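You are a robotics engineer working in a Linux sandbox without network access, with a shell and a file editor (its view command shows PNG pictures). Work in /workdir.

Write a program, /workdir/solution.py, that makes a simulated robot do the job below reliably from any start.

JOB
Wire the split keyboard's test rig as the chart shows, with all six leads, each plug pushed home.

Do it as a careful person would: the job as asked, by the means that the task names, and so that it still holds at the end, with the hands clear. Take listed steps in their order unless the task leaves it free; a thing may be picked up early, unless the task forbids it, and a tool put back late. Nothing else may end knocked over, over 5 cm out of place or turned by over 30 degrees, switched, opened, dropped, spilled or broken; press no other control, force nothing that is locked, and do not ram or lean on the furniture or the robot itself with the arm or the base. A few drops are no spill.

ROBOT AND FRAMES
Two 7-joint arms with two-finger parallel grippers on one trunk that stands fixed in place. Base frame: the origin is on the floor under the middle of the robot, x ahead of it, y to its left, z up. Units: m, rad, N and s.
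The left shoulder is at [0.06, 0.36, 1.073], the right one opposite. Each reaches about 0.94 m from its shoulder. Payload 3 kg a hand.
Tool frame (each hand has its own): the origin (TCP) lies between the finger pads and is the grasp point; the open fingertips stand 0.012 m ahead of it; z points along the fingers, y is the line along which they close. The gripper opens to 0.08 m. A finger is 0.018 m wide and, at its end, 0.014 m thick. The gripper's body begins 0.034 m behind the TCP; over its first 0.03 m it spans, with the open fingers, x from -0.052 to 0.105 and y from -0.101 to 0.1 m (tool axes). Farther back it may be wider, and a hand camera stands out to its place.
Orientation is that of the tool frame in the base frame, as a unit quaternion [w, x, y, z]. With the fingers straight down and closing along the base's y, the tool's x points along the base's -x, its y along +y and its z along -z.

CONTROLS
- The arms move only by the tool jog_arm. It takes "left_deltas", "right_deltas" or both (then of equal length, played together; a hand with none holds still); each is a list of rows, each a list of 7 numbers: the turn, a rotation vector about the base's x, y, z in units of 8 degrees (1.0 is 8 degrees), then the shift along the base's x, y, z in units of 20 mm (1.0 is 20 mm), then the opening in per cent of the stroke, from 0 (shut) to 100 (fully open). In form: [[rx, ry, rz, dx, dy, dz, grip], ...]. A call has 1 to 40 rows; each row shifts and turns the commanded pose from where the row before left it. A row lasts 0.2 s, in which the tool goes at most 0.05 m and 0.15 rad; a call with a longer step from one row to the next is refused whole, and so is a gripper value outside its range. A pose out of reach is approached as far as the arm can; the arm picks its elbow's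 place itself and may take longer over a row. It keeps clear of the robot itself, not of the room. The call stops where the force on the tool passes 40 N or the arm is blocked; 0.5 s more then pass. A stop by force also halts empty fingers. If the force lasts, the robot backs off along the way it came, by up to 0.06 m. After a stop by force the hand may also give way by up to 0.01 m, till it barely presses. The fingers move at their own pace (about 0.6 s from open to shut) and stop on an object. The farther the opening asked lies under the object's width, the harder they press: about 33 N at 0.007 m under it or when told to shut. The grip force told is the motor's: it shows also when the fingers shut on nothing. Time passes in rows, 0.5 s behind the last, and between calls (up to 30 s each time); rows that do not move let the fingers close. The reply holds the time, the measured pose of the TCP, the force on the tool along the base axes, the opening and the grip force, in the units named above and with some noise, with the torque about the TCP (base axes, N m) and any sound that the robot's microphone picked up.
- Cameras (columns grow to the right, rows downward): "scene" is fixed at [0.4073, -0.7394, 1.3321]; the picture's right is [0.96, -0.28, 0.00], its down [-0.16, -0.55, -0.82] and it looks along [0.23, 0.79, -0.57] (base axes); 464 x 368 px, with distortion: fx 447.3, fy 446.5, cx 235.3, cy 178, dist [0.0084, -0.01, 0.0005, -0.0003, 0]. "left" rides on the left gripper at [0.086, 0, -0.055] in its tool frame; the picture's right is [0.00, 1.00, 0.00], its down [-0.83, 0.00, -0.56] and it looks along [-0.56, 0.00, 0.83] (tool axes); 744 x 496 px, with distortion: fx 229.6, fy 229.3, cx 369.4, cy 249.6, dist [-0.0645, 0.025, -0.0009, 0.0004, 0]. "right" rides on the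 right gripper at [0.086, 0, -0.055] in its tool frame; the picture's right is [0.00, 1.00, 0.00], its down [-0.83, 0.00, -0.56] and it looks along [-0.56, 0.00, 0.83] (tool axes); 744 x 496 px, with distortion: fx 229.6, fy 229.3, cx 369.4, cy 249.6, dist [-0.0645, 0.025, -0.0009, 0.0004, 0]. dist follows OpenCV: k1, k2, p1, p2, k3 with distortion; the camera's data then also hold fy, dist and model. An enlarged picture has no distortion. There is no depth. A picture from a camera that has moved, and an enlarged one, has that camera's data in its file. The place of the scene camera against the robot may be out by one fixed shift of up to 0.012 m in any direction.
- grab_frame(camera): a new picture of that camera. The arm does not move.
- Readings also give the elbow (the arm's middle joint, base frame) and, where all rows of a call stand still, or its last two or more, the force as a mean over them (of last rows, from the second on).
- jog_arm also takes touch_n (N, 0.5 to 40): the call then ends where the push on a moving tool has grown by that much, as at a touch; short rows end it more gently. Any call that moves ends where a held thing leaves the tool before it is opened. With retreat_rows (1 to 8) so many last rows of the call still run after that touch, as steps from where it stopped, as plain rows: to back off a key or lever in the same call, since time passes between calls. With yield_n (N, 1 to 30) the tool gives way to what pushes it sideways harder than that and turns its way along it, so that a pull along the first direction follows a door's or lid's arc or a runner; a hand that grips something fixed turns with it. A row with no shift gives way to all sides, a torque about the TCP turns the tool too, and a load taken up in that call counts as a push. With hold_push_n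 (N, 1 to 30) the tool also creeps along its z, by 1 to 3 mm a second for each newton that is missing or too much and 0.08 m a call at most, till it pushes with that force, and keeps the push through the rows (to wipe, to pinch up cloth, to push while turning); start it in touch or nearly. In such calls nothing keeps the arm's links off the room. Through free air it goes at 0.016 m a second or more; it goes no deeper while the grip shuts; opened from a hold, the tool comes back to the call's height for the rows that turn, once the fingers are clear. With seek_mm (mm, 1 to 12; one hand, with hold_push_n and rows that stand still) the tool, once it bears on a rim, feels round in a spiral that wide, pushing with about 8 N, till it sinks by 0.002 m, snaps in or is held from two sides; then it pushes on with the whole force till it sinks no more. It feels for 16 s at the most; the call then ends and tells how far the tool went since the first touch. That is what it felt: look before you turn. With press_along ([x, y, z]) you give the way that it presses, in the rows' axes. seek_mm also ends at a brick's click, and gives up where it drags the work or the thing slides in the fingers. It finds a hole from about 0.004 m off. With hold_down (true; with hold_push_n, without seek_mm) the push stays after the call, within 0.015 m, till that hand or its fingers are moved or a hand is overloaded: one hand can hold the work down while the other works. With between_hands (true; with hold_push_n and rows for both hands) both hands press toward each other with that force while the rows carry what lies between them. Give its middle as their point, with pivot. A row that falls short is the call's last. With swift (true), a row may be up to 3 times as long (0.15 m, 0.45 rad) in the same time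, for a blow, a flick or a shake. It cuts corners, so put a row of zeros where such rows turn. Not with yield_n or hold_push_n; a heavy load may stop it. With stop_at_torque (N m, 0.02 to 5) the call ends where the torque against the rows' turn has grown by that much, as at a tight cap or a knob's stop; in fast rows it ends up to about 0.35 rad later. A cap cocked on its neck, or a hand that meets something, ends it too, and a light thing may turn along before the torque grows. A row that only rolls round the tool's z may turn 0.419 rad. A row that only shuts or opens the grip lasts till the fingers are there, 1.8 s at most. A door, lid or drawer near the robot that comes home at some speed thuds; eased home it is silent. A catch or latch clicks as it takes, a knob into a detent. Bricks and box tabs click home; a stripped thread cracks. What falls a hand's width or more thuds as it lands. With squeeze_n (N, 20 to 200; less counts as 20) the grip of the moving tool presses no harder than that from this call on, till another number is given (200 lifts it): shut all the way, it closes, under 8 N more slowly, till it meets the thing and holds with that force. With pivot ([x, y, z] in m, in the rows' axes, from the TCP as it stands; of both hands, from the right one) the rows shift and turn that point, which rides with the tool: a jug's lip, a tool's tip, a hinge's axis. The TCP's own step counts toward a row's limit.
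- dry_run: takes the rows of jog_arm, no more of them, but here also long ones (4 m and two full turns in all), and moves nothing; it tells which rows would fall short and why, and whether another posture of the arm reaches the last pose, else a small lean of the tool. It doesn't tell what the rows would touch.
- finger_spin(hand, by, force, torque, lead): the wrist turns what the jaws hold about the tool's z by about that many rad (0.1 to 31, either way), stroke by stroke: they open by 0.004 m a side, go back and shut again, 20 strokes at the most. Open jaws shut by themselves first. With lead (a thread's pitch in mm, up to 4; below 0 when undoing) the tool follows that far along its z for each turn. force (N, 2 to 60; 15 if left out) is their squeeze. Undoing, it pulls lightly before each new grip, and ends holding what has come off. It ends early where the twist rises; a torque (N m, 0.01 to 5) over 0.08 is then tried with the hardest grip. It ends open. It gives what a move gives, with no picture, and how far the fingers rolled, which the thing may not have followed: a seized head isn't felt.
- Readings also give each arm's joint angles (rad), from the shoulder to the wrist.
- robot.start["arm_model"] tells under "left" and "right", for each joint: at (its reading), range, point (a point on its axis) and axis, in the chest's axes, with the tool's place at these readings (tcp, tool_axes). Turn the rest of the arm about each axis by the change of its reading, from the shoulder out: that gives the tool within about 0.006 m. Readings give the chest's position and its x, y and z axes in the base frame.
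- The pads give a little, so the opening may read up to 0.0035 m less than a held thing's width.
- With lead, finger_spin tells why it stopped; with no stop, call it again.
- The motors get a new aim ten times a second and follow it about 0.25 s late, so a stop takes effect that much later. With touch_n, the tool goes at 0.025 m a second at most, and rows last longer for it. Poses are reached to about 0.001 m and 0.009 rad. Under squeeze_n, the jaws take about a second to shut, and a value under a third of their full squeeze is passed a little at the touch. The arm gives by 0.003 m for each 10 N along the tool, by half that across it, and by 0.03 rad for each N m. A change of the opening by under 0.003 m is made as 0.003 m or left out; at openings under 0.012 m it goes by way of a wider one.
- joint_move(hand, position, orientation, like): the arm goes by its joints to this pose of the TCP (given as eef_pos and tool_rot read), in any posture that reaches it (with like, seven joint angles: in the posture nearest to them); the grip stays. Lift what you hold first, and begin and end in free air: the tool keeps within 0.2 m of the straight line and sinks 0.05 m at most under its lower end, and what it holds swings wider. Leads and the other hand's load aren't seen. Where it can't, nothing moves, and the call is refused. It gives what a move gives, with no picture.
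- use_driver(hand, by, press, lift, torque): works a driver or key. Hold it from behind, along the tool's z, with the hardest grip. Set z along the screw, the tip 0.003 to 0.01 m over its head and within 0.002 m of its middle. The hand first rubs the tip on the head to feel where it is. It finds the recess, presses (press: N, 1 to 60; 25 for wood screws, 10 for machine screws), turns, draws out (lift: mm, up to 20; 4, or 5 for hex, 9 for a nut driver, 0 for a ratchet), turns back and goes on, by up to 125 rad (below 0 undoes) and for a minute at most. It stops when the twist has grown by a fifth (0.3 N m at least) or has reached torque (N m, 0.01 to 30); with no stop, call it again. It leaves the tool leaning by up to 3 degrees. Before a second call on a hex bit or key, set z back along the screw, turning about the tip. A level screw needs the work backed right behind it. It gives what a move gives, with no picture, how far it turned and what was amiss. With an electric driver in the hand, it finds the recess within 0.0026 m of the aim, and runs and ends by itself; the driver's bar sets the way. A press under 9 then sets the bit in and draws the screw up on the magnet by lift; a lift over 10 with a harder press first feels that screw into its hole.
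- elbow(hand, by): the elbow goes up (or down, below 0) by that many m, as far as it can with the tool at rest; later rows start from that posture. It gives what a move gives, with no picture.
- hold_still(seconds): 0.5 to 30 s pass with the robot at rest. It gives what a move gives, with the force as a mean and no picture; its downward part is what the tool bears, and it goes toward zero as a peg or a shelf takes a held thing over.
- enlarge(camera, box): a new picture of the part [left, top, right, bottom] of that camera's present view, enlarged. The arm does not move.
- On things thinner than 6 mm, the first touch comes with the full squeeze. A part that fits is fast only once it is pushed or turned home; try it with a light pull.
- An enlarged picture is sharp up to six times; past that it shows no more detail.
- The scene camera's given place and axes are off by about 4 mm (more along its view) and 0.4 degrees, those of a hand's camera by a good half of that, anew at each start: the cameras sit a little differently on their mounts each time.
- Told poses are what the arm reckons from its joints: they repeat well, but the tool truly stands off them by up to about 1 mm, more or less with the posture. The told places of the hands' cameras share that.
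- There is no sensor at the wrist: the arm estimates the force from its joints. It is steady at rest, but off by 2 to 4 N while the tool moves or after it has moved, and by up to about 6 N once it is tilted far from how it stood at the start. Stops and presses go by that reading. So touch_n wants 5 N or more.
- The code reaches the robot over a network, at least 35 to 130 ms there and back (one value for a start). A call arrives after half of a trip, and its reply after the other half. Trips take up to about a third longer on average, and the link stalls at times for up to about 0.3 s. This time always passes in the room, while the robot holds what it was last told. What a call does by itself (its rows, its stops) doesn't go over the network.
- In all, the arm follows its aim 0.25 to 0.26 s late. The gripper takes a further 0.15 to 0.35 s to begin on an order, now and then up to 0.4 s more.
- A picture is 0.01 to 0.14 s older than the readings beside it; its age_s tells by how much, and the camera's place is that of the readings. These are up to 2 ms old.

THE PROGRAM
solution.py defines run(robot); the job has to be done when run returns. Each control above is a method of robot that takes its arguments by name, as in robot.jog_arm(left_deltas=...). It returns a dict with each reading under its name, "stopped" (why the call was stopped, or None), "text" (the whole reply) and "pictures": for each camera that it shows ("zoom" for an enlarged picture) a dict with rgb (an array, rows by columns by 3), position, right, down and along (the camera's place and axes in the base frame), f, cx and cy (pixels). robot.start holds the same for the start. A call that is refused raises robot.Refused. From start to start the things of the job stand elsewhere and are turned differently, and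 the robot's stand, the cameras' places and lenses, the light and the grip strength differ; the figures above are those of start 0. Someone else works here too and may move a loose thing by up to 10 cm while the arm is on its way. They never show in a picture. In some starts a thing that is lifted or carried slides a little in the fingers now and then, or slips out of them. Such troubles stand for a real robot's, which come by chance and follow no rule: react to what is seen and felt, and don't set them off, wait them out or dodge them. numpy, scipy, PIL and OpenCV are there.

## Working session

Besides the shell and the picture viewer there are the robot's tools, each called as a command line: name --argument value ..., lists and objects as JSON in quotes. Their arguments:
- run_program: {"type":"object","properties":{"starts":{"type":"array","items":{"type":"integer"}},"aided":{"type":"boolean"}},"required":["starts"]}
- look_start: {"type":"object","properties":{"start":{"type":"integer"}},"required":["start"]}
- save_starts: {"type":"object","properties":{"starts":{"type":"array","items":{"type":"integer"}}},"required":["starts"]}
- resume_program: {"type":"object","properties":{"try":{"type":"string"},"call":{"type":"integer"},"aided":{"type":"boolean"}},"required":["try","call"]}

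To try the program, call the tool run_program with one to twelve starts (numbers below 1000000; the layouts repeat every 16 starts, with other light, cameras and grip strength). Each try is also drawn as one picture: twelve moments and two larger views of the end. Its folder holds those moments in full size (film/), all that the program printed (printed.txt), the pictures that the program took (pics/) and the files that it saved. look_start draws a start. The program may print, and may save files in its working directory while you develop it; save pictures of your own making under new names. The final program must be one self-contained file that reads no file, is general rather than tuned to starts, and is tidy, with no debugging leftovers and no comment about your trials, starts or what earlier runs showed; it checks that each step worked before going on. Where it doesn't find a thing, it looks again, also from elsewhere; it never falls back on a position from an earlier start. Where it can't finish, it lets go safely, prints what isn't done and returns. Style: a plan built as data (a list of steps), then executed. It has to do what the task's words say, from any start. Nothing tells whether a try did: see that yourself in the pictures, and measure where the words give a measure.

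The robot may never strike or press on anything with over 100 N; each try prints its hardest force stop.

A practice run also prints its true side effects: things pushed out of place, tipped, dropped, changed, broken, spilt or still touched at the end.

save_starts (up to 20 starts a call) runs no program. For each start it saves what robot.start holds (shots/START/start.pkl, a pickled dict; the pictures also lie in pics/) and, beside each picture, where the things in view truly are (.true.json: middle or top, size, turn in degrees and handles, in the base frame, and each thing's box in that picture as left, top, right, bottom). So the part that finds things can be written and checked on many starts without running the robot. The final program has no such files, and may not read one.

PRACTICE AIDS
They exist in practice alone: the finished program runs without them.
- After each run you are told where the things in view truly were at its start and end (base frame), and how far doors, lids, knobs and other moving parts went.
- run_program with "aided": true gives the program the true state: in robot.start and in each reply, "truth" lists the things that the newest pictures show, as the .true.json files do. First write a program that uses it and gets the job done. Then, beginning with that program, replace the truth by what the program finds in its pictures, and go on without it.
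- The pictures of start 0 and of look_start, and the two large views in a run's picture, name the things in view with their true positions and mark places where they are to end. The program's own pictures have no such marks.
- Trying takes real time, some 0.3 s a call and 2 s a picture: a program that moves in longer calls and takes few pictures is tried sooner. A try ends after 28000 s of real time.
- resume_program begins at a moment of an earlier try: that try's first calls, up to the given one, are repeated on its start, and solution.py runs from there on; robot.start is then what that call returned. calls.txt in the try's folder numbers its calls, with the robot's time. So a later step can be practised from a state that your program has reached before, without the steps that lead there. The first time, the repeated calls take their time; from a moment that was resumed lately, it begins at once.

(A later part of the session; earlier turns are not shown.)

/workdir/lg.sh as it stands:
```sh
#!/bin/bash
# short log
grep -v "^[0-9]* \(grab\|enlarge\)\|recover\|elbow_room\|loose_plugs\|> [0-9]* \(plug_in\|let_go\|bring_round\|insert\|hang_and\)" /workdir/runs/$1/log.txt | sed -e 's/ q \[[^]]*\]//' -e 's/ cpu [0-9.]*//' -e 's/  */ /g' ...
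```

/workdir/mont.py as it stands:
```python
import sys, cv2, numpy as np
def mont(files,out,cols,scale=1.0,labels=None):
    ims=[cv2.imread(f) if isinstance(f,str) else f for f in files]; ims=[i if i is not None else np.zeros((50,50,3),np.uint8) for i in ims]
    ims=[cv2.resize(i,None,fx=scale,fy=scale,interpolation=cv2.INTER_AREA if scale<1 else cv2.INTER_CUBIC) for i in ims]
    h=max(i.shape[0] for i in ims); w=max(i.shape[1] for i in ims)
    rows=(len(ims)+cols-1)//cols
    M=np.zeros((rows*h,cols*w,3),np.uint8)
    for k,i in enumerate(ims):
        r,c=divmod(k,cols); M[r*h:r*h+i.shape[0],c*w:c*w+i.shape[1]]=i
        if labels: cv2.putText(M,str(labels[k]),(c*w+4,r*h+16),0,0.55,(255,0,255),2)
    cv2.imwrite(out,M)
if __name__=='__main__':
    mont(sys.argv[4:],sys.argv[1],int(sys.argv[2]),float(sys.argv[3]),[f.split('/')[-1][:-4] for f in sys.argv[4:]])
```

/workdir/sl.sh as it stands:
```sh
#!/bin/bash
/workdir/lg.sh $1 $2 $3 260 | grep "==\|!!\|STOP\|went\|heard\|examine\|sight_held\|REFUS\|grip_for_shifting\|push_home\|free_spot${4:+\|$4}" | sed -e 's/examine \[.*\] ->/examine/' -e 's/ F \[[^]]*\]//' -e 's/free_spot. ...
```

View /workdir/runs/011_start33/film.png

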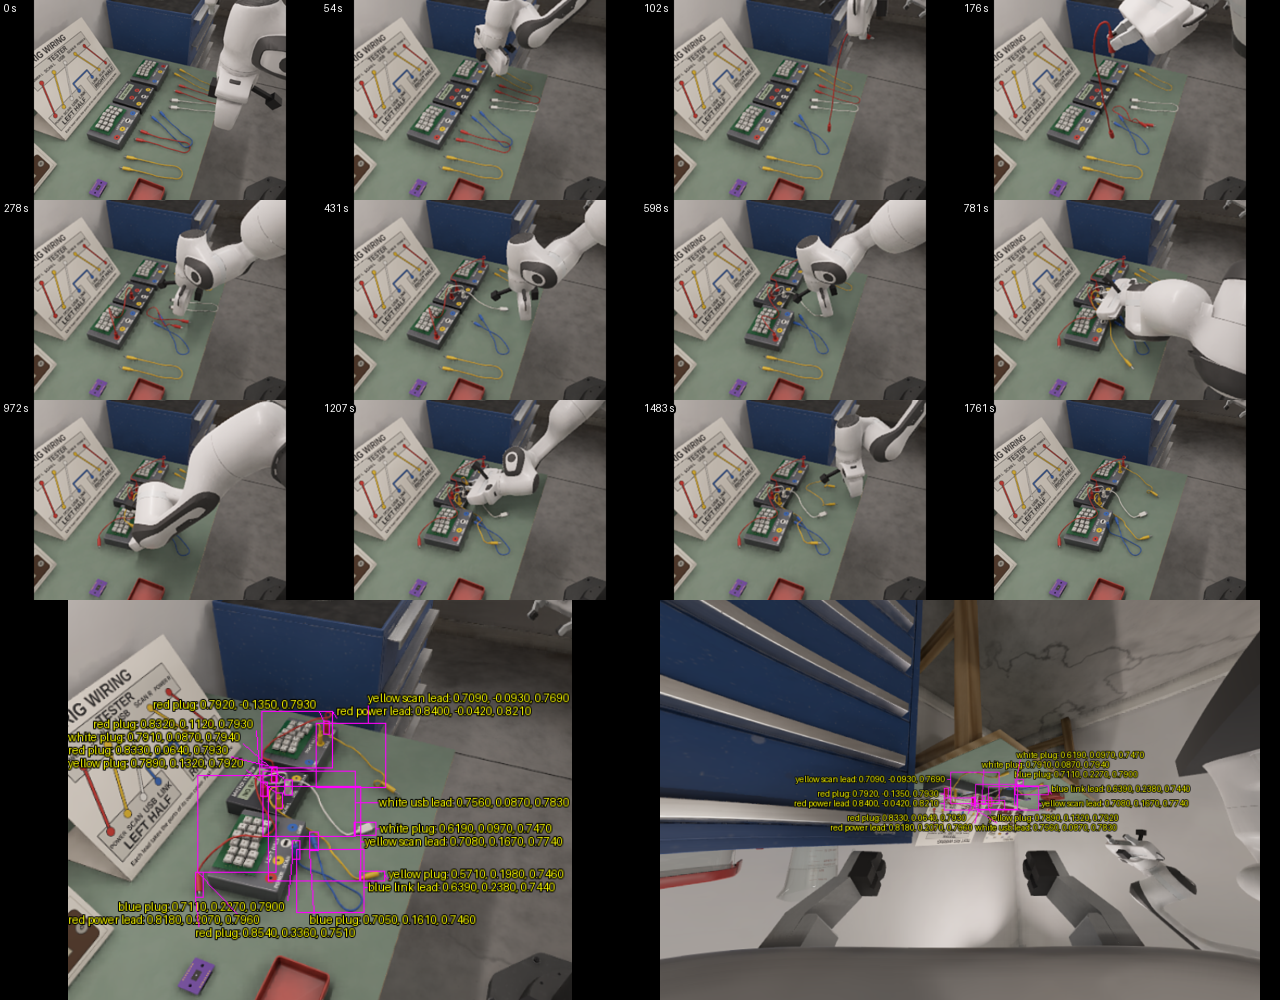

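```bash
cd /workdir && ./lg.sh 011_start33 55 70 220; echo; ./lg.sh 011_start33 254 284 200; ls runs/011_start33/obs
```

```text
 > 55 free_spot [. . red [0.5915 0.2445 0.7402] 0.0550] -> [0.581 0.152 0.7422]
56 t102 joint l 0 [0.5165, 0.1552, 1.1604] z [-0.18 0. -0.98] gap 0.0111 F [0.2, -0.9, 0.1] 
57 t105 joint l 0 [0.5164, 0.155, 1.1397] z [ 0.91 0. -0.42] gap 0.0111 F [4.8, 0.8, -0.5] 
58 t110 jog_a l 22 [0.654, 0.1349, 0.8914] z [ 0.91 -0. -0.42] gap 0.0111 F [2.5, 1.2, -1.0] 
59 t113 jog_a l 10 [0.7902, 0.1324, 0.8353] z [ 0.91 -0. -0.42] gap 0.0111 F [2.3, -2.2, 0.7] 
 > 61 sight_held [left held([-2.9546 -0.1533 10.9951] ang 67.0 q0.79)] -> None
 > 62 sight_socket [left held([-2.9546 -0.1533 10.9951] ang 67.0 q0.79) tester POWER L] -> [0.8121 0.133 0.7802]
63 t117 jog_a l 6 [0.8034, 0.1326, 0.8125] z [ 0.92 -0. -0.4 ] gap 0.0111 F [3.2, 1.5, 0.0] 
64 t118 jog_a l 17 [0.8033, 0.1329, 0.8104] z [ 0.92 -0. -0.39] gap 0.0111 F [1.4, 1.2, 0.8] STOP: touch T12
65 t120 jog_a l 17 [0.8034, 0.1331, 0.8102] z [ 0.92 0. -0.39] gap 0.0111 F [1.8, 1.8, 1.9] STOP: touch T19
66 t122 jog_a l 17 [0.8077, 0.1331, 0.8067] z [ 0.93 0. -0.37] gap 0.0108 F [1.3, 1.6, -1.0] STOP: touch T26
 > 66 push_home [left held([-2.9546 -0.1533 10.9951] ang 67.0 q0.79)] -> False
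67 t124 jog_a l 5 [0.8075, 0.1335, 0.8319] z [ 0.93 -0. -0.37] gap 0.0108 F [2.7, 2.5, -2.4] 
68 t125 jog_a l 4 [0.7689, 0.1502, 0.8346] z [ 0.92 0. -0.39] gap 0.0108 F [2.5, 0.7, -1.7] 
 > 70 sight_held [left held([ 3.506 -0.3625 6.5227] ang 83.0 q0.78)] -> None

254 t449 joint l 0 [0.6712, 0.0672, 0.8798] z [ 0.96 0.07 -0.25] gap 0.0152 F [5.0, 2.4, -0.2] 
255 t452 jog_a l 12 [0.7471, 0.2123, 0.834] z [ 0.97 0.06 -0.25] gap 0.0152 F [4.8, 2.2, -2.5] 
 > 257 sight_held [left held([-6.8569 -0.1116 11.2736] ang 75.2 q0.92)] -> None
 > 258 sight_socket [left held([-6.8569 -0.1116 11.2736] ang 75.2 q0.92) left USB] -> [0.7912 0.2301 0.7802]
259 t456 jog_a l 8 [0.7821, 0.229, 0.8156] z [ 0.96 0.09 -0.25] gap 0.0152 F [3.8, 0.7, -1.1] 
260 t458 jog_a l 17 [0.7821, 0.2288, 0.8082] z [ 0.96 0.08 -0.25] gap 0.0152 F [3.4, 0.9, 2.4] STOP: touch T12
261 t459 jog_a l 17 [0.7824, 0.2289, 0.8075] z [ 0.96 0.08 -0.25] gap 0.0152 F [4.0, 0.4, 3.0] STOP: touch T19
262 t461 jog_a l 17 [0.7838, 0.229, 0.8066] z [ 0.97 0.08 -0.24] gap 0.0153 F [4.9, 1.7, -0.1] STOP: touch T26
 > 262 push_home [left held([-6.8569 -0.1116 11.2736] ang 75.2 q0.92)] -> False
263 t463 jog_a l 5 [0.7818, 0.229, 0.8323] z [ 0.96 0.08 -0.26] gap 0.0153 F [4.2, -0.2, -2.2] 
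264 t464 jog_a l 3 [0.747, 0.212, 0.8374] z [ 0.96 0.09 -0.25] gap 0.0153 F [3.0, 2.0, -1.4] 
 > 266 sight_held [left held([-6.7465 -0.5242 10.9034] ang 78.6 q0.94)] -> None
 > 267 sight_socket [left held([-6.7465 -0.5242 10.9034] ang 78.6 q0.94) left USB] -> [0.7911 0.2298 0.7802]
268 t468 jog_a l 8 [0.7827, 0.2286, 0.8148] z [ 0.98 0.07 -0.2 ] gap 0.0153 F [3.2, -0.2, 0.1] 
269 t470 jog_a l 17 [0.7824, 0.2285, 0.8059] z [ 0.98 0.07 -0.2 ] gap 0.0153 F [4.1, -0.1, -1.2] STOP: touch T12
270 t472 jog_a l 17 [0.7824, 0.2286, 0.8059] z [ 0.98 0.07 -0.2 ] gap 0.0153 F [3.8, 0.5, 2.1] STOP: touch T19
271 t473 jog_a l 17 [0.7832, 0.2289, 0.8017] z [ 0.98 0.06 -0.2 ] gap 0.0153 F [6.4, 1.0, -9.2] STOP: touch T26
 > 271 push_home [left held([-6.7465 -0.5242 10.9034] ang 78.6 q0.94)] -> False
272 t475 jog_a l 6 [0.7827, 0.229, 0.8315] z [ 0.97 0.07 -0.21] gap 0.0156 F [5.9, 1.2, -17.5] 
273 t476 jog_a l 3 [0.7479, 0.2169, 0.8363] z [ 0.98 0.08 -0.2 ] gap 0.0153 F [7.3, 7.9, -16.7] 
274 t477 jog_a l 1 [0.7468, 0.2143, 0.8374] z [ 0.98 0.08 -0.19] gap 0.0153 F [4.5, 12.9, -12.0] 
 > 276 sight_held [left held([-6.037 -0.2304 9.3603] ang 87.9 q0.86)] -> None
 > 278 sight_socket [left held([-6.037 -0.2304 9.3603] ang 87.9 q0.86) left USB] -> [0.7916 0.2308 0.7802]
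279 t482 jog_a l 9 [0.7858, 0.2205, 0.8266] z [ 0.98 0.1 -0.15] gap 0.0152 F [-1.9, 0.6, 20.0] 
280 t483 jog_a l 2 [0.7878, 0.2208, 0.8278] z [ 0.98 0.1 -0.16] gap 0.0152 F [0.7, -2.0, 3.8] STOP: the force on the tool passed its limit at 48 N (the readings are from after the stop) 
 !! insert the left arm fell short: stopped in row 2 (left hand): the force on the tool passed its limit at 48 N (the readings are from after the stop)
 !! plug_in the left arm fell short: stopped in row 2 (left hand): the force on the tool passed its limit at 48 N (the readings are from after the stop)
281 t486 jog_a l 14 [0.6065, 0.0904, 0.847] z [ 0.98 0.09 -0.16] gap 0.0152 F [3.7, 0.7, -3.0] 
282 t491 joint l 0 [0.6077, 0.0896, 0.8502] z [-0.04 -0. -1. ] gap 0.0152 F [-0.6, 1.3, -1.7] 
283 t492 jog_a l 5 [0.6076, 0.0898, 0.7834] z [-0.04 0. -1. ] gap 0.0152 F [-0.9, -0.2, 0.6] 
284 t495 jog_a l 9 [0.6073, 0.0894, 0.7591] z [-0.03 -0. -1. ] gap 0.0152 F [-1.1, -0.4, 0.9] T7
066.jpg
262.jpg
271.jpg
414.jpg
458.jpg
468.jpg
504.jpg
561.jpg
571.jpg
582.jpg
593.jpg
644.jpg
654.jpg
665.jpg
676.jpg
722.jpg
732.jpg
786.jpg
847.jpg
857.jpg
```

```bash
cd /workdir && ./sl.sh 011_start44 0 420 | head -130
```

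```text
== 34 red tester POWER L]
 > 43 examine [<red [0.6806 0.0538 0.7463] az-9 p0.9 r0 q0.86>
47 t84 r 1 [0.6717, 0.0565, 0.7551] gap 0.0106 STOP: the force on the tool passed its limit at 40 N (the readings are from after t
 !! hang_and_lay the plug slipped out of the fingers
== 50 red tester POWER L]
 > 59 examine [<red [0.681 0.0553 0.7462] az-9 p0.4 r0 q0.86>
 > 66 spot [0.5063 0.0272 0.7417]
 > 72 ([-3.7422 -0.4619 11.2111] ang 62.9 q0.87)
75 t138 r 17 [0.7752, -0.0861, 0.807] gap 0.0106 STOP: touch T12
76 t140 r 17 [0.7754, -0.0861, 0.8013] gap 0.0106 STOP: touch T19 heard: snap
 > 76 push True
== 78 red left POWER]
 > 87 examine [<red [0.5335 0.0218 0.7463] az166 p-0.2 r0 q0.79>
 > 96 ([ 0.4698 -0.1264 6.4709] ang 73.5 q0.78)
100 t175 r 17 [0.7423, 0.1217, 0.8079] gap 0.0106 STOP: touch T12
101 t177 r 17 [0.7434, 0.1217, 0.8026] gap 0.011 STOP: touch T19
102 t179 r 17 [0.7451, 0.1213, 0.8012] gap 0.011 STOP: touch T26
 > 102 push False
 > 106 ([ 1.6794 -0.2448 5.0974] ang 78.7 q0.76)
 !! insert the plug sits too crooked for its socket
== 114 red left POWER]
 > 123 examine [<red [0.5468 0.0101 0.7488] az137 p12.1 r0 q0.78>
 > 132 ([-2.3557 -0.0335 8.4531] ang 75.3 q0.78)
136 t229 r 17 [0.7407, 0.1217, 0.8033] gap 0.011 STOP: touch T12
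137 t231 r 17 [0.7409, 0.1216, 0.7988] gap 0.011 STOP: touch T19 heard: snap
 > 137 push True
== 139 red tester POWER R]
 > 148 examine [<red [ 0.5718 -0.1994 0.7463] az0 p0.6 r0 q0.81>
 > 152 shift True
 > 152 spot [ 0.6463 -0.2335 0.7417]
 > 167 examine [<red [ 0.6462 -0.2314 0.7457] az12 p0.8 r0 q0.80>
 > 174 spot [ 0.5018 -0.3244 0.7417]
176 joint_move REFUSED it found no way there; nothing moved
178 joint_move REFUSED it found no way there; nothing moved
 !! hang_and_lay the right arm fell short: None
== 189 red tester POWER R]
 > 199 examine [<red [ 0.6033 -0.3187 0.7458] az-27 p-0.2 r0 q0.78>
202 t335 r 9 [0.5826, -0.3081, 0.7605] gap 0.0198 STOP: touch T7
206 t341 r 9 [0.5922, -0.3129, 0.763] gap 0.0198 STOP: touch T7
210 t346 r 9 [0.6036, -0.3183, 0.7631] gap 0.0198 STOP: touch T7
214 t351 r 9 [0.6139, -0.3234, 0.7631] gap 0.0198 STOP: touch T7
 > 215 shift False
 > 224 examine [<red [ 0.6032 -0.3185 0.7461] az-26 p0.0 r0 q0.79>
227 t368 r 9 [0.5818, -0.3084, 0.7599] gap 0.0205 STOP: touch T7
231 t373 r 9 [0.5929, -0.3129, 0.763] gap 0.0205 STOP: touch T7
235 t378 r 9 [0.6037, -0.3186, 0.7628] gap 0.0205 STOP: touch T7
239 t384 r 9 [0.6141, -0.324, 0.7631] gap 0.0205 STOP: touch T7
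 > 240 shift False
 > 249 examine [<red [ 0.6035 -0.3182 0.7467] az-26 p1.2 r0 q0.81>
252 t399 r 9 [0.5962, -0.3144, 0.7648] gap 0.0205 STOP: touch T7
256 t405 r 9 [0.5815, -0.3079, 0.7596] gap 0.0201 STOP: touch T7
260 t410 r 9 [0.5932, -0.3126, 0.763] gap 0.0205 STOP: touch T7
264 t416 r 9 [0.6036, -0.3187, 0.7629] gap 0.0205 STOP: touch T7
268 t421 r 9 [0.6146, -0.3238, 0.7632] gap 0.0205 STOP: touch T7
 > 269 shift False
 > 278 examine [<red [ 0.6034 -0.3183 0.7464] az-25 p1.0 r0 q0.79>
281 t437 r 9 [0.5962, -0.3142, 0.7646] gap 0.0198 STOP: touch T7
285 t444 r 9 [0.5825, -0.3072, 0.7601] gap 0.0198 STOP: touch T7
289 t449 r 9 [0.5932, -0.3126, 0.7632] gap 0.0198 STOP: touch T7
293 t454 r 9 [0.6037, -0.3189, 0.7632] gap 0.0198 STOP: touch T7
297 t459 r 9 [0.6143, -0.3234, 0.7634] gap 0.0198 STOP: touch T7
 > 298 shift False
 > 307 examine [<red [ 0.6036 -0.3182 0.7461] az-24 p0.4 r0 q0.79>
310 t474 r 9 [0.5963, -0.3148, 0.7648] gap 0.0201 STOP: touch T7
314 t480 r 9 [0.5825, -0.3093, 0.7602] gap 0.0201 STOP: touch T7
318 t485 r 9 [0.5928, -0.3131, 0.7632] gap 0.0201 STOP: touch T7
322 t490 r 9 [0.604, -0.3171, 0.7631] gap 0.0201 STOP: touch T7
326 t496 r 9 [0.6146, -0.3227, 0.7632] gap 0.0201 STOP: touch T7
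 > 327 shift False
== 329 red tester POWER R]
 > 338 examine [<red [ 0.6037 -0.3184 0.746 ] az-24 p-0.6 r-0 q0.78>
341 t514 r 9 [0.5823, -0.3083, 0.76] gap 0.0198 STOP: touch T7
345 t519 r 9 [0.5928, -0.3138, 0.7629] gap 0.0198 STOP: touch T7
349 t525 r 9 [0.6033, -0.3172, 0.7629] gap 0.0201 STOP: touch T7
353 t530 r 9 [0.6148, -0.3238, 0.7632] gap 0.0198 STOP: touch T7
 > 354 shift False
 > 363 examine [<red [ 0.6036 -0.3184 0.7461] az-23 p0.5 r-0 q0.80>
366 t545 r 9 [0.5828, -0.3085, 0.7601] gap 0.0198 STOP: touch T7
370 t550 r 9 [0.5927, -0.3137, 0.763] gap 0.0198 STOP: touch T7
374 t555 r 9 [0.6041, -0.3187, 0.763] gap 0.0198 STOP: touch T7
378 t560 r 9 [0.6142, -0.3233, 0.7632] gap 0.0198 STOP: touch T7
 > 379 shift False
 > 388 examine [<red [ 0.6037 -0.3183 0.7462] az-23 p0.9 r0 q0.80>
391 t575 r 9 [0.5961, -0.3152, 0.7647] gap 0.0198 STOP: touch T7
395 t581 r 9 [0.5816, -0.309, 0.7599] gap 0.0198 STOP: touch T7
399 t587 r 9 [0.5927, -0.313, 0.7631] gap 0.0198 STOP: touch T7
403 t592 r 9 [0.6025, -0.3177, 0.7633] gap 0.0198 STOP: the force on the tool passed its limit at 40 N (the readings are from afte
407 t597 r 9 [0.6149, -0.3224, 0.763] gap 0.0198 STOP: touch T7
 > 408 shift False
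 > 417 examine [<red [ 0.6036 -0.3184 0.7459] az-24 p0.2 r0 q0.80>
420 t612 r 9 [0.5961, -0.315, 0.7646] gap 0.0198 STOP: touch T7
```

```bash
cd /workdir && cat vd.py | head -60; python vd.py 1.0 2 'runs/011_start33/dump/062_sight_socket.pkl' 'runs/011_start33/dump/453_sight_socket.pkl' 'runs/011_start33/dump/258_sight_socket.pkl' 'runs/011_start33/dump/499_sight_socket.pkl'; ls runs/011_start33/dump | grep socket | tr '\n' ' '
```

```text
from lib import *
import sys
ims=[];lab=[]
sc=float(sys.argv[1]); cols=int(sys.argv[2])
for pat in sys.argv[3:]:
  for f in dumps(pat):
    d=load(f); n=f.split('/')[-1][4:-4]
    for v in d['views']:
        P=[]
        if n=='examine' and d['result']: P=[d['result'][0]]
        if n=='sight_held': h=d['after'][0]; P=[h.held.moved(h.place,h.axes)]
        if n=='find_plug' and d['result']: P=[d['result'][0]]
        if n=='standing_plug' and d['result']: P=[d['result']]
        im=draw(v,P)
        if n=='sight_socket':
            for u in v.project(d['result']+RING_RADIUS*CIRCLE): cv2.circle(im,(int(u[0]),int(u[1])),2,(255,0,255),-1)
        if n in('examine','sight_held') and P: print(tag(f),n,ppr(P[0]),near_truth(d,P[0]))
        ims.append(im); lab.append(tag(f))
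mont(ims,'view/a.png',cols,sc,lab)
062_sight_socket.pkl 071_sight_socket.pkl 105_sight_socket.pkl 131_sight_socket.pkl 180_sight_socket.pkl 205_sight_socket.pkl 233_sight_socket.pkl 258_sight_socket.pkl 267_sight_socket.pkl 278_sight_socket.pkl 306_sight_socket.pkl 409_sight_socket.pkl 420_sight_socket.pkl 454_sight_socket.pkl 464_sight_socket.pkl 474_sight_socket.pkl 500_sight_socket.pkl 510_sight_socket.pkl 557_sight_socket.pkl 567_sight_socket.pkl 577_sight_socket.pkl 588_sight_socket.pkl 640_sight_socket.pkl 650_sight_socket.pkl 660_sight_socket.pkl 671_sight_socket.pkl 718_sight_socket.pkl 728_sight_socket.pkl 738_sight_socket.pkl 747_sight_socket.pkl 782_sight_socket.pkl 792_sight_socket.pkl 843_sight_socket.pkl 853_sight_socket.pkl 863_sight_socket.pkl 894_sight_socket.pkl Traceback (most recent call last):
  File "/workdir/vd.py", line 19, in <module>
    mont(ims,'view/a.png',cols,sc,lab)
    ~~~~^^^^^^^^^^^^^^^^^^^^^^^^^^^^^^
  File "/workdir/mont.py", line 5, in mont
    h=max(i.shape[0] for i in ims); w=max(i.shape[1] for i in ims)
ValueError: max() iterable argument is empty
```

```bash
cd /workdir && cat lib.py; ./lg.sh 011_start44 43 50 200;  ./lg.sh 011_start44 170 188 200
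```

```text
import glob
exec(''.join(open(f).read() for f in sorted(glob.glob('/workdir/src/[a-h]_*.py'))))
import pickle, time, json
from mont import mont
np.set_printoptions(precision=4,suppress=True,linewidth=170)
def q2R(q): return Rotation.from_quat([q[1],q[2],q[3],q[0]]).as_matrix()
SURV=(16,17,18,19,20,22,24,25,28,29,30,31)
def survey(s):
    L=pickle.load(open(f'/workdir/runs/006_start{s}/survey.pkl','rb'))
    V=[View(l['pic'],l['h'],q2R(l['rot'])) for l in L]
    c=np.array(L[1]['pos'])
    for k in (0,6):
        m=mat_colour(V[k+1],c+[-0.06,-0.15,0],c+[0.1,0.15,0],0.74)
        for v in V[k:k+6]: v.mat=m
    T={}
    for l in L:
        tr=l['truth']; tr=tr['things'] if isinstance(tr,dict) else tr
        for t in tr:
            if 'plug' in t['name']: T[tuple(t['centre'])]=t
    return V,list(T.values())
def draw(v,plugs,im=None):
    im=v.rgb[:,:,::-1].copy() if im is None else im
    for p in plugs:
        P,N=outline(v,p)
        for u in v.project(P): cv2.circle(im,(int(u[0]*8),int(u[1]*8)),8,(255,0,255),-1,cv2.LINE_AA,3)
        a,b=v.project([p.place,p.tip]); cv2.line(im,tuple(a.astype(int).tolist()),tuple(b.astype(int).tolist()),(0,0,0),1)
    return im
def ppr(p):
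    e=Rotation.from_matrix(p.axes).as_euler('ZYX',degrees=True)
    return '%s (%.4f %.4f %.4f) az %.0f pitch %.1f roll %.0f q %.2f'%(p.colour,*p.place,*e,p.quality)
def fat(o):
    if isinstance(o,tuple) and len(o)==2 and o[0]=='View': v=View.__new__(View); v.hidden=[]; v.__dict__.update(o[1]); v.maps={}; return v
    if isinstance(o,tuple) and len(o)==2 and o[0]=='Plug': return Plug(**o[1])
    if isinstance(o,tuple) and len(o)==2 and o[0] in('Hand','Station'):
        class H: pass
        h=H(); h.__dict__.update({k:fat(v) for k,v in o[1].items()})
        if o[0]=='Hand':
            h.place=np.array(h.readings[h.name+'_eef_pos']); h.axes=q2R(h.readings[h.name+'_tool_rot']); h.gap=h.readings[h.name+'_finger_gap']
        return h
    if isinstance(o,(list,tuple)): return [fat(x) for x in o]
    if isinstance(o,dict): return {k:fat(v) for k,v in o.items()}
    return o
def load(f):
    d=pickle.load(open(f,'rb')); t=d.pop('truth'); d=fat(d); d['truth']=(t['things'] if isinstance(t,dict) else t) or []; return d
def near_truth(d,p):
    c=p.place+p.along*(p.shape.pin-0.011)/2
    T=[t for t in d['truth'] if t['name']==p.colour+' plug']
    if not T: return None
    t=min(T,key=lambda t:np.linalg.norm(t['centre']-c)); return (c-t['centre'])*1000
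def dumps(pat): return sorted(glob.glob('/workdir/runs/'+pat))
def tag(f): p=f.split('/'); return p[-3].replace('start','')+':'+p[-1][:3]

def outline(v,p):
    m,s,a,b=plug_edges(p.colour,True); si=m-(v.place-p.place)@p.axes
    fa,fb=(si*a).sum(1)<0,(si*b).sum(1)<0
    k=(fa!=fb)|(fa&fb&((a*b).sum(1)<0.8))
    return p.place+np.r_[m[k]-s[k]/4,m[k]+s[k]/4]@p.axes.T,None
def hpr(p): return '%s ang %.1f q%.2f'%((p.place*1000).round(1),np.degrees(np.arctan2(-p.along[0],p.along[2])),p.quality)
 > 43 examine [right <red [0.6828 0.0534 0.7457] az-10 p0.0 r0 q1.00>] -> [<red [0.6806 0.0538 0.7463] az-9 p0.9 r0 q0.86> .]
44 t78 jog_a r 3 [0.6722, 0.0548, 0.8145] z [ 0.45 -0.07 -0.89] gap 0.0296 F [-0.9, -0.9, -0.4] 
45 t80 jog_a r 3 [0.6727, 0.0543, 0.7723] z [ 0.45 -0.07 -0.89] gap 0.0296 F [-0.9, -0.5, 0.7] 
46 t83 jog_a r 9 [0.6727, 0.0551, 0.7549] z [ 0.44 -0.07 -0.89] gap 0.0293 F [-1.0, -1.7, 3.8] T7
47 t84 jog_a r 1 [0.6717, 0.0565, 0.7551] z [ 0.45 -0.08 -0.89] gap 0.0106 F [0.2, -1.4, 0.4] STOP: the force on the tool passed its limit at 40 N (the readings are from after the stop) 
 > 47 close_on [right held([-4.1912 -0. 11.9675] ang 62.1 q0.00) <red [0.6806 0.0538 0.7463] az-9 p0.9 r0 q0.86> [0.6723 0.0551 0.754 ] M 0.0300 [0.0092 0.0126]] -> True
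 > 47 grip_for_plugging [right held([-4.1912 -0. 11.9675] ang 62.1 q0.00) red tester POWER L <red [0.6806 0.0538 0.7463] az-9 p0.9 r0 q0.86> 0.0275] -> True
48 t88 jog_a r 19 [0.5407, 0.0457, 1.1592] z [ 0.45 -0.08 -0.89] gap 0.0 F [0.0, -1.0, -0.1] 
 !! hang_and_lay the plug slipped out of the fingers
 !! plug_in the plug slipped out of the fingers
49 t89 jog_a r 1 [0.5408, 0.0458, 1.1593] z [ 0.45 -0.08 -0.89] gap 0.0209 F [0.3, -0.2, 0.4] 
50 t92 jog_a r 4 [0.5247, 0.0489, 1.1898] z [ 0.45 -0.08 -0.89] gap 0.0209 F [0.0, 0.3, -1.8] 
== 50 plug_in [. red tester POWER L]
170 t279 jog_a r 9 [0.6376, -0.233, 0.7549] z [ 0.45 0.1 -0.89] gap 0.03 F [-0.3, -1.1, 0.6] T7
171 t280 jog_a r 1 [0.6376, -0.233, 0.755] z [ 0.45 0.09 -0.89] gap 0.0106 F [-1.9, -1.1, 1.0] 
 > 171 close_on [right held([-3.5327 -0. 12.3063] ang 61.9 q0.00) <red [ 0.6462 -0.2314 0.7457] az12 p0.8 r0 q0.80> [ 0.638 -0.2331 0.754 ] M 0.0300 [0.0092 0.0126]] -> True
 > 171 grip_for_plugging [right held([-3.5327 -0. 12.3063] ang 61.9 q0.00) red tester POWER R <red [ 0.6462 -0.2314 0.7457] az12 p0.8 r0 q0.80> 0.0275] -> True
172 t285 jog_a r 19 [0.5418, -0.2633, 1.159] z [ 0.44 0.09 -0.89] gap 0.0106 F [-0.3, 1.0, -0.6] 
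 > 174 free_spot [. . red [ 0.5408 -0.2634 0.7397] 0.0550] -> [ 0.5018 -0.3244 0.7417]
175 t291 joint r 0 [0.4405, -0.3352, 1.1595] z [-0.18 -0. -0.98] gap 0.0106 F [-0.4, -1.4, -1.0] 
176 joint_move REFUSED it found no way there; nothing moved
177 t294 joint r 0 [0.5345, -0.4397, 1.2386] z [ 0.65 -0.57 -0.51] gap 0.0106 F [-1.6, -2.5, -0.2] 
178 joint_move REFUSED it found no way there; nothing moved
179 t295 jog_a r 2 [0.5338, -0.4396, 1.3091] z [ 0.65 -0.57 -0.51] gap 0.0106 F [-1.7, -1.8, -0.7] 
180 t297 joint r 0 [0.4401, -0.3353, 1.3088] z [ 0.88 -0.01 -0.47] gap 0.0106 F [-0.4, -0.3, -0.2] 
181 t299 jog_a r 5 [0.4408, -0.3357, 1.139] z [ 0.88 0.01 -0.47] gap 0.0106 F [-1.5, -1.0, 0.8] 
182 t300 jog_a r 22 [0.4401, -0.3361, 1.1126] z [ 0.88 0.01 -0.47] gap 0.0106 F [-2.5, -1.0, -0.8] 
183 t301 jog_a r 27 [0.44, -0.3362, 1.1124] z [ 0.88 0.01 -0.47] gap 0.0106 F [-2.4, -1.1, -0.6] 
 !! hang_and_lay the right arm fell short: None
 !! plug_in the right arm fell short: None
184 t303 jog_a r 8 [0.5593, -0.3091, 1.1126] z [ 0.88 0.01 -0.47] gap 0.0106 F [-2.3, 0.4, 0.1] 
185 t307 joint r 0 [0.5596, -0.3089, 1.1125] z [-0.42 0. -0.91] gap 0.0106 F [0.7, -1.6, 1.2] 
186 t311 jog_a r 18 [0.5586, -0.3097, 0.7818] z [-0.42 -0.01 -0.91] gap 0.0106 F [-0.9, -2.3, -0.4] 
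187 t314 jog_a r 9 [0.56, -0.3101, 0.7584] z [-0.42 0.01 -0.91] gap 0.0106 F [-0.3, -3.3, 1.0] T7
188 t315 jog_a r 1 [0.56, -0.3102, 0.7585] z [-0.42 0.01 -0.91] gap 0.0205 F [0.1, -3.8, 0.3] 
```

```bash
cd /workdir && python vd.py 0.8 3 '011_start33/dump/062_sight_socket.pkl' '011_start33/dump/454_sight_socket.pkl' '011_start33/dump/258_sight_socket.pkl' '011_start33/dump/500_sight_socket.pkl' '011_start44/dump/199_examine.pkl'; grep -a "^17[4-9]\|^18[0-3]" runs/011_start44/log.txt | sed 's/.* q \[/q [/' | cut -c1-80
```

```text
011_44:199 examine red (0.6033 -0.3187 0.7458) az -27 pitch -0.2 roll 0 q 0.78 [-0.5724  0.773  -0.2485]
011_44:199 examine red (0.6033 -0.3187 0.7458) az -27 pitch -0.2 roll 0 q 0.78 [-0.5724  0.773  -0.2485]
174 grab_frame 
q [ 0.2  -0.45 -0.12  2.26 -0.04  1.5  -3.03]  
176 joint_move REFUSED it found no way there; nothing moved
q [ 0.05 -0.61 -0.1   2.5  -1.18  0.67 -1.98]  
178 joint_move REFUSED it found no way there; nothing moved
q [ 0.1  -0.63 -0.11  2.37 -1.04  0.78 -2.16]  
q [ 0.27 -1.07 -0.19  2.73 -0.6   0.43 -2.65]  
q [-0.2  -0.85 -0.06  3.03 -1.08 -0.22 -2.22]  
q [-0.67 -0.81  0.34  3.03 -1.16 -0.55 -2.02]  
q [-0.67 -0.81  0.34  3.03 -1.16 -0.55 -2.02]  
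q [-0.02  0.42  0.13  2.27 -0.11  0.46  0.38]  
q [-0.03  0.33  0.14  2.28 -0.09  0.53  0.36]  
q [ 0.02  0.29  0.24  2.11 -0.03  0.92  0.28]  
1744 grab_frame 
q [ 0.1   0.56  0.09  1.97 -0.2   0.48  0.52]  
1747 enlarge [162, 6, 315, 202]
q [-0.02  0.51  0.09  2.06 -0.17  0.44  0.38]  
1750 enlarge [296, 9, 464, 201]
q [-0.03  0.49  0.13  2.14 -0.12  0.52  0.36]  
q [-0.02  0.58  0.11  2.12 -0.14  0.44  0.38]  
q [-0.01  0.61  0.1   2.11 -0.14  0.43  0.38] STOP stopped in row 5 (right hand)
q [-0.03  0.48  0.13  2.14 -0.12  0.52  0.36]  
q [-0.02  0.46  0.12  2.18 -0.13  0.51  0.37]  
q [-0.01  0.57  0.1   2.15 -0.13  0.43  0.38]  
q [-0.    0.59  0.1   2.15 -0.14  0.41  0.39] STOP stopped in row 5 (right hand)
q [-0.02  0.46  0.12  2.19 -0.11  0.5   0.36]  
q [-0.01  0.44  0.12  2.23 -0.12  0.48  0.38]  
q [-0.    0.54  0.11  2.2  -0.13  0.4   0.38]  
q [ 0.01  0.56  0.1   2.19 -0.14  0.39  0.39] STOP stopped in row 5 (right hand)
q [-0.01  0.44  0.12  2.23 -0.11  0.48  0.37]  
q [-0.01  0.42  0.12  2.26 -0.11  0.46  0.38]  
q [ 0.02  0.52  0.09  2.24 -0.14  0.39  0.4 ]  
q [ 0.01  0.55  0.09  2.23 -0.13  0.37  0.4 ] STOP stopped in row 5 (right hand)
q [-0.01  0.42  0.12  2.26 -0.1   0.47  0.37]  
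q [ 0.02  0.28  0.24  2.12 -0.02  0.91  0.27]  
1769 grab_frame 
q [ 0.11  0.56  0.09  1.97 -0.19  0.49  0.52]  
1772 enlarge [163, 9, 314, 203]
q [-0.02  0.51  0.09  2.07 -0.17  0.43  0.37]  
1775 enlarge [296, 11, 465, 202]
q [-0.03  0.48  0.13  2.14 -0.12  0.52  0.37]  
q [-0.01  0.59  0.11  2.12 -0.14  0.44  0.37]  
q [-0.01  0.61  0.1   2.11 -0.14  0.43  0.37] STOP stopped in row 5 (right hand)
q [-0.02  0.48  0.12  2.14 -0.12  0.53  0.36]  
q [-0.03  0.46  0.13  2.19 -0.11  0.5   0.35]  
q [-0.    0.56  0.1   2.16 -0.13  0.43  0.37]  
q [ 0.    0.59  0.09  2.15 -0.13  0.41  0.38] STOP stopped in row 5 (right hand)
q [-0.01  0.46  0.12  2.19 -0.11  0.5   0.36]  
q [-0.01  0.44  0.12  2.22 -0.11  0.48  0.36]  
q [ 0.    0.54  0.1   2.2  -0.13  0.4   0.38]  
q [ 0.01  0.56  0.09  2.2  -0.13  0.39  0.39] STOP stopped in row 4 (right hand)
q [-0.01  0.44  0.12  2.22 -0.11  0.48  0.36]  
q [ 0.    0.42  0.11  2.26 -0.1   0.46  0.38]  
q [ 0.01  0.52  0.09  2.24 -0.13  0.39  0.38]  
q [ 0.02  0.55  0.09  2.23 -0.13  0.37  0.39] STOP stopped in row 4 (right hand)
q [-0.    0.42  0.12  2.27 -0.1   0.46  0.36]  
q [ 0.04  0.29  0.22  2.11 -0.03  0.92  0.27]  
1794 grab_frame 
q [ 0.12  0.56  0.08  1.96 -0.19  0.49  0.52]  
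1797 enlarge [165, 10, 316, 203]
q [-0.01  0.51  0.08  2.07 -0.16  0.43  0.38]  
1800 enlarge [293, 9, 461, 201]
q [ 0.23  0.44 -0.15  2.37 -0.35  0.05  0.62]  
q [ 0.27  0.56 -0.18  2.34 -0.34 -0.03  0.64]  
q [ 0.27  0.58 -0.19  2.33 -0.34 -0.04  0.65] STOP stopped in row 4 (right hand)
q [ 0.24  0.44 -0.15  2.37 -0.34  0.05  0.61]  
q [-0.04  0.49  0.14  2.14 -0.13  0.52  0.36]  
q [-0.02  0.58  0.12  2.12 -0.15  0.44  0.37]  
q [-0.02  0.61  0.11  2.1  -0.15  0.43  0.38] STOP stopped in row 5 (right hand)
q [-0.04  0.48  0.13  2.15 -0.12  0.52  0.36]  
q [-0.02  0.46  0.13  2.18 -0.13  0.5   0.38]  
q [-0.02  0.56  0.11  2.16 -0.14  0.42  0.38]  
q [-0.01  0.59  0.11  2.15 -0.15  0.41  0.38] STOP stopped in row 5 (right hand)
q [-0.03  0.46  0.13  2.18 -0.12  0.5   0.37]  
q [-0.02  0.44  0.13  2.22 -0.12  0.48  0.38]  
q [-0.    0.54  0.11  2.2  -0.14  0.4   0.38]  
q [ 0.01  0.56  0.09  2.2  -0.15  0.39  0.4 ] STOP stopped in row 5 (right hand)
q [-0.02  0.44  0.12  2.23 -0.11  0.48  0.37]  
q [-0.02  0.42  0.13  2.26 -0.11  0.47  0.37]  
q [ 0.    0.52  0.1   2.24 -0.13  0.39  0.39]  
q [ 0.01  0.55  0.1   2.23 -0.14  0.37  0.39] STOP stopped in row 5 (right hand)
q [-0.01  0.42  0.12  2.27 -0.11  0.46  0.37]  
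q [ 0.03  0.29  0.23  2.12 -0.03  0.92  0.28]  
1823 grab_frame 
q [ 0.1   0.56  0.09  1.97 -0.2   0.49  0.52]  
1826 enlarge [166, 9, 317, 202]
q [-0.02  0.51  0.09  2.07 -0.17  0.43  0.38]  
1829 enlarge [294, 9, 463, 202]
q [ 0.24  0.44 -0.16  2.37 -0.36  0.05  0.64]  
q [ 0.27  0.56 -0.19  2.34 -0.36 -0.04  0.66]  
q [ 0.28  0.58 -0.2   2.33 -0.36 -0.05  0.66] STOP stopped in row 4 (right hand)
q [ 0.24  0.44 -0.16  2.38 -0.35  0.05  0.63]  
q [-0.05  0.49  0.15  2.14 -0.13  0.52  0.37]  
q [-0.03  0.59  0.12  2.12 -0.15  0.45  0.38]  
q [-0.03  0.61  0.12  2.11 -0.16  0.43  0.39] STOP stopped in row 5 (right hand)
q [-0.04  0.48  0.14  2.14 -0.13  0.52  0.36]  
q [-0.03  0.46  0.13  2.19 -0.14  0.5   0.38]  
q [-0.03  0.56  0.12  2.16 -0.14  0.43  0.38]  
```

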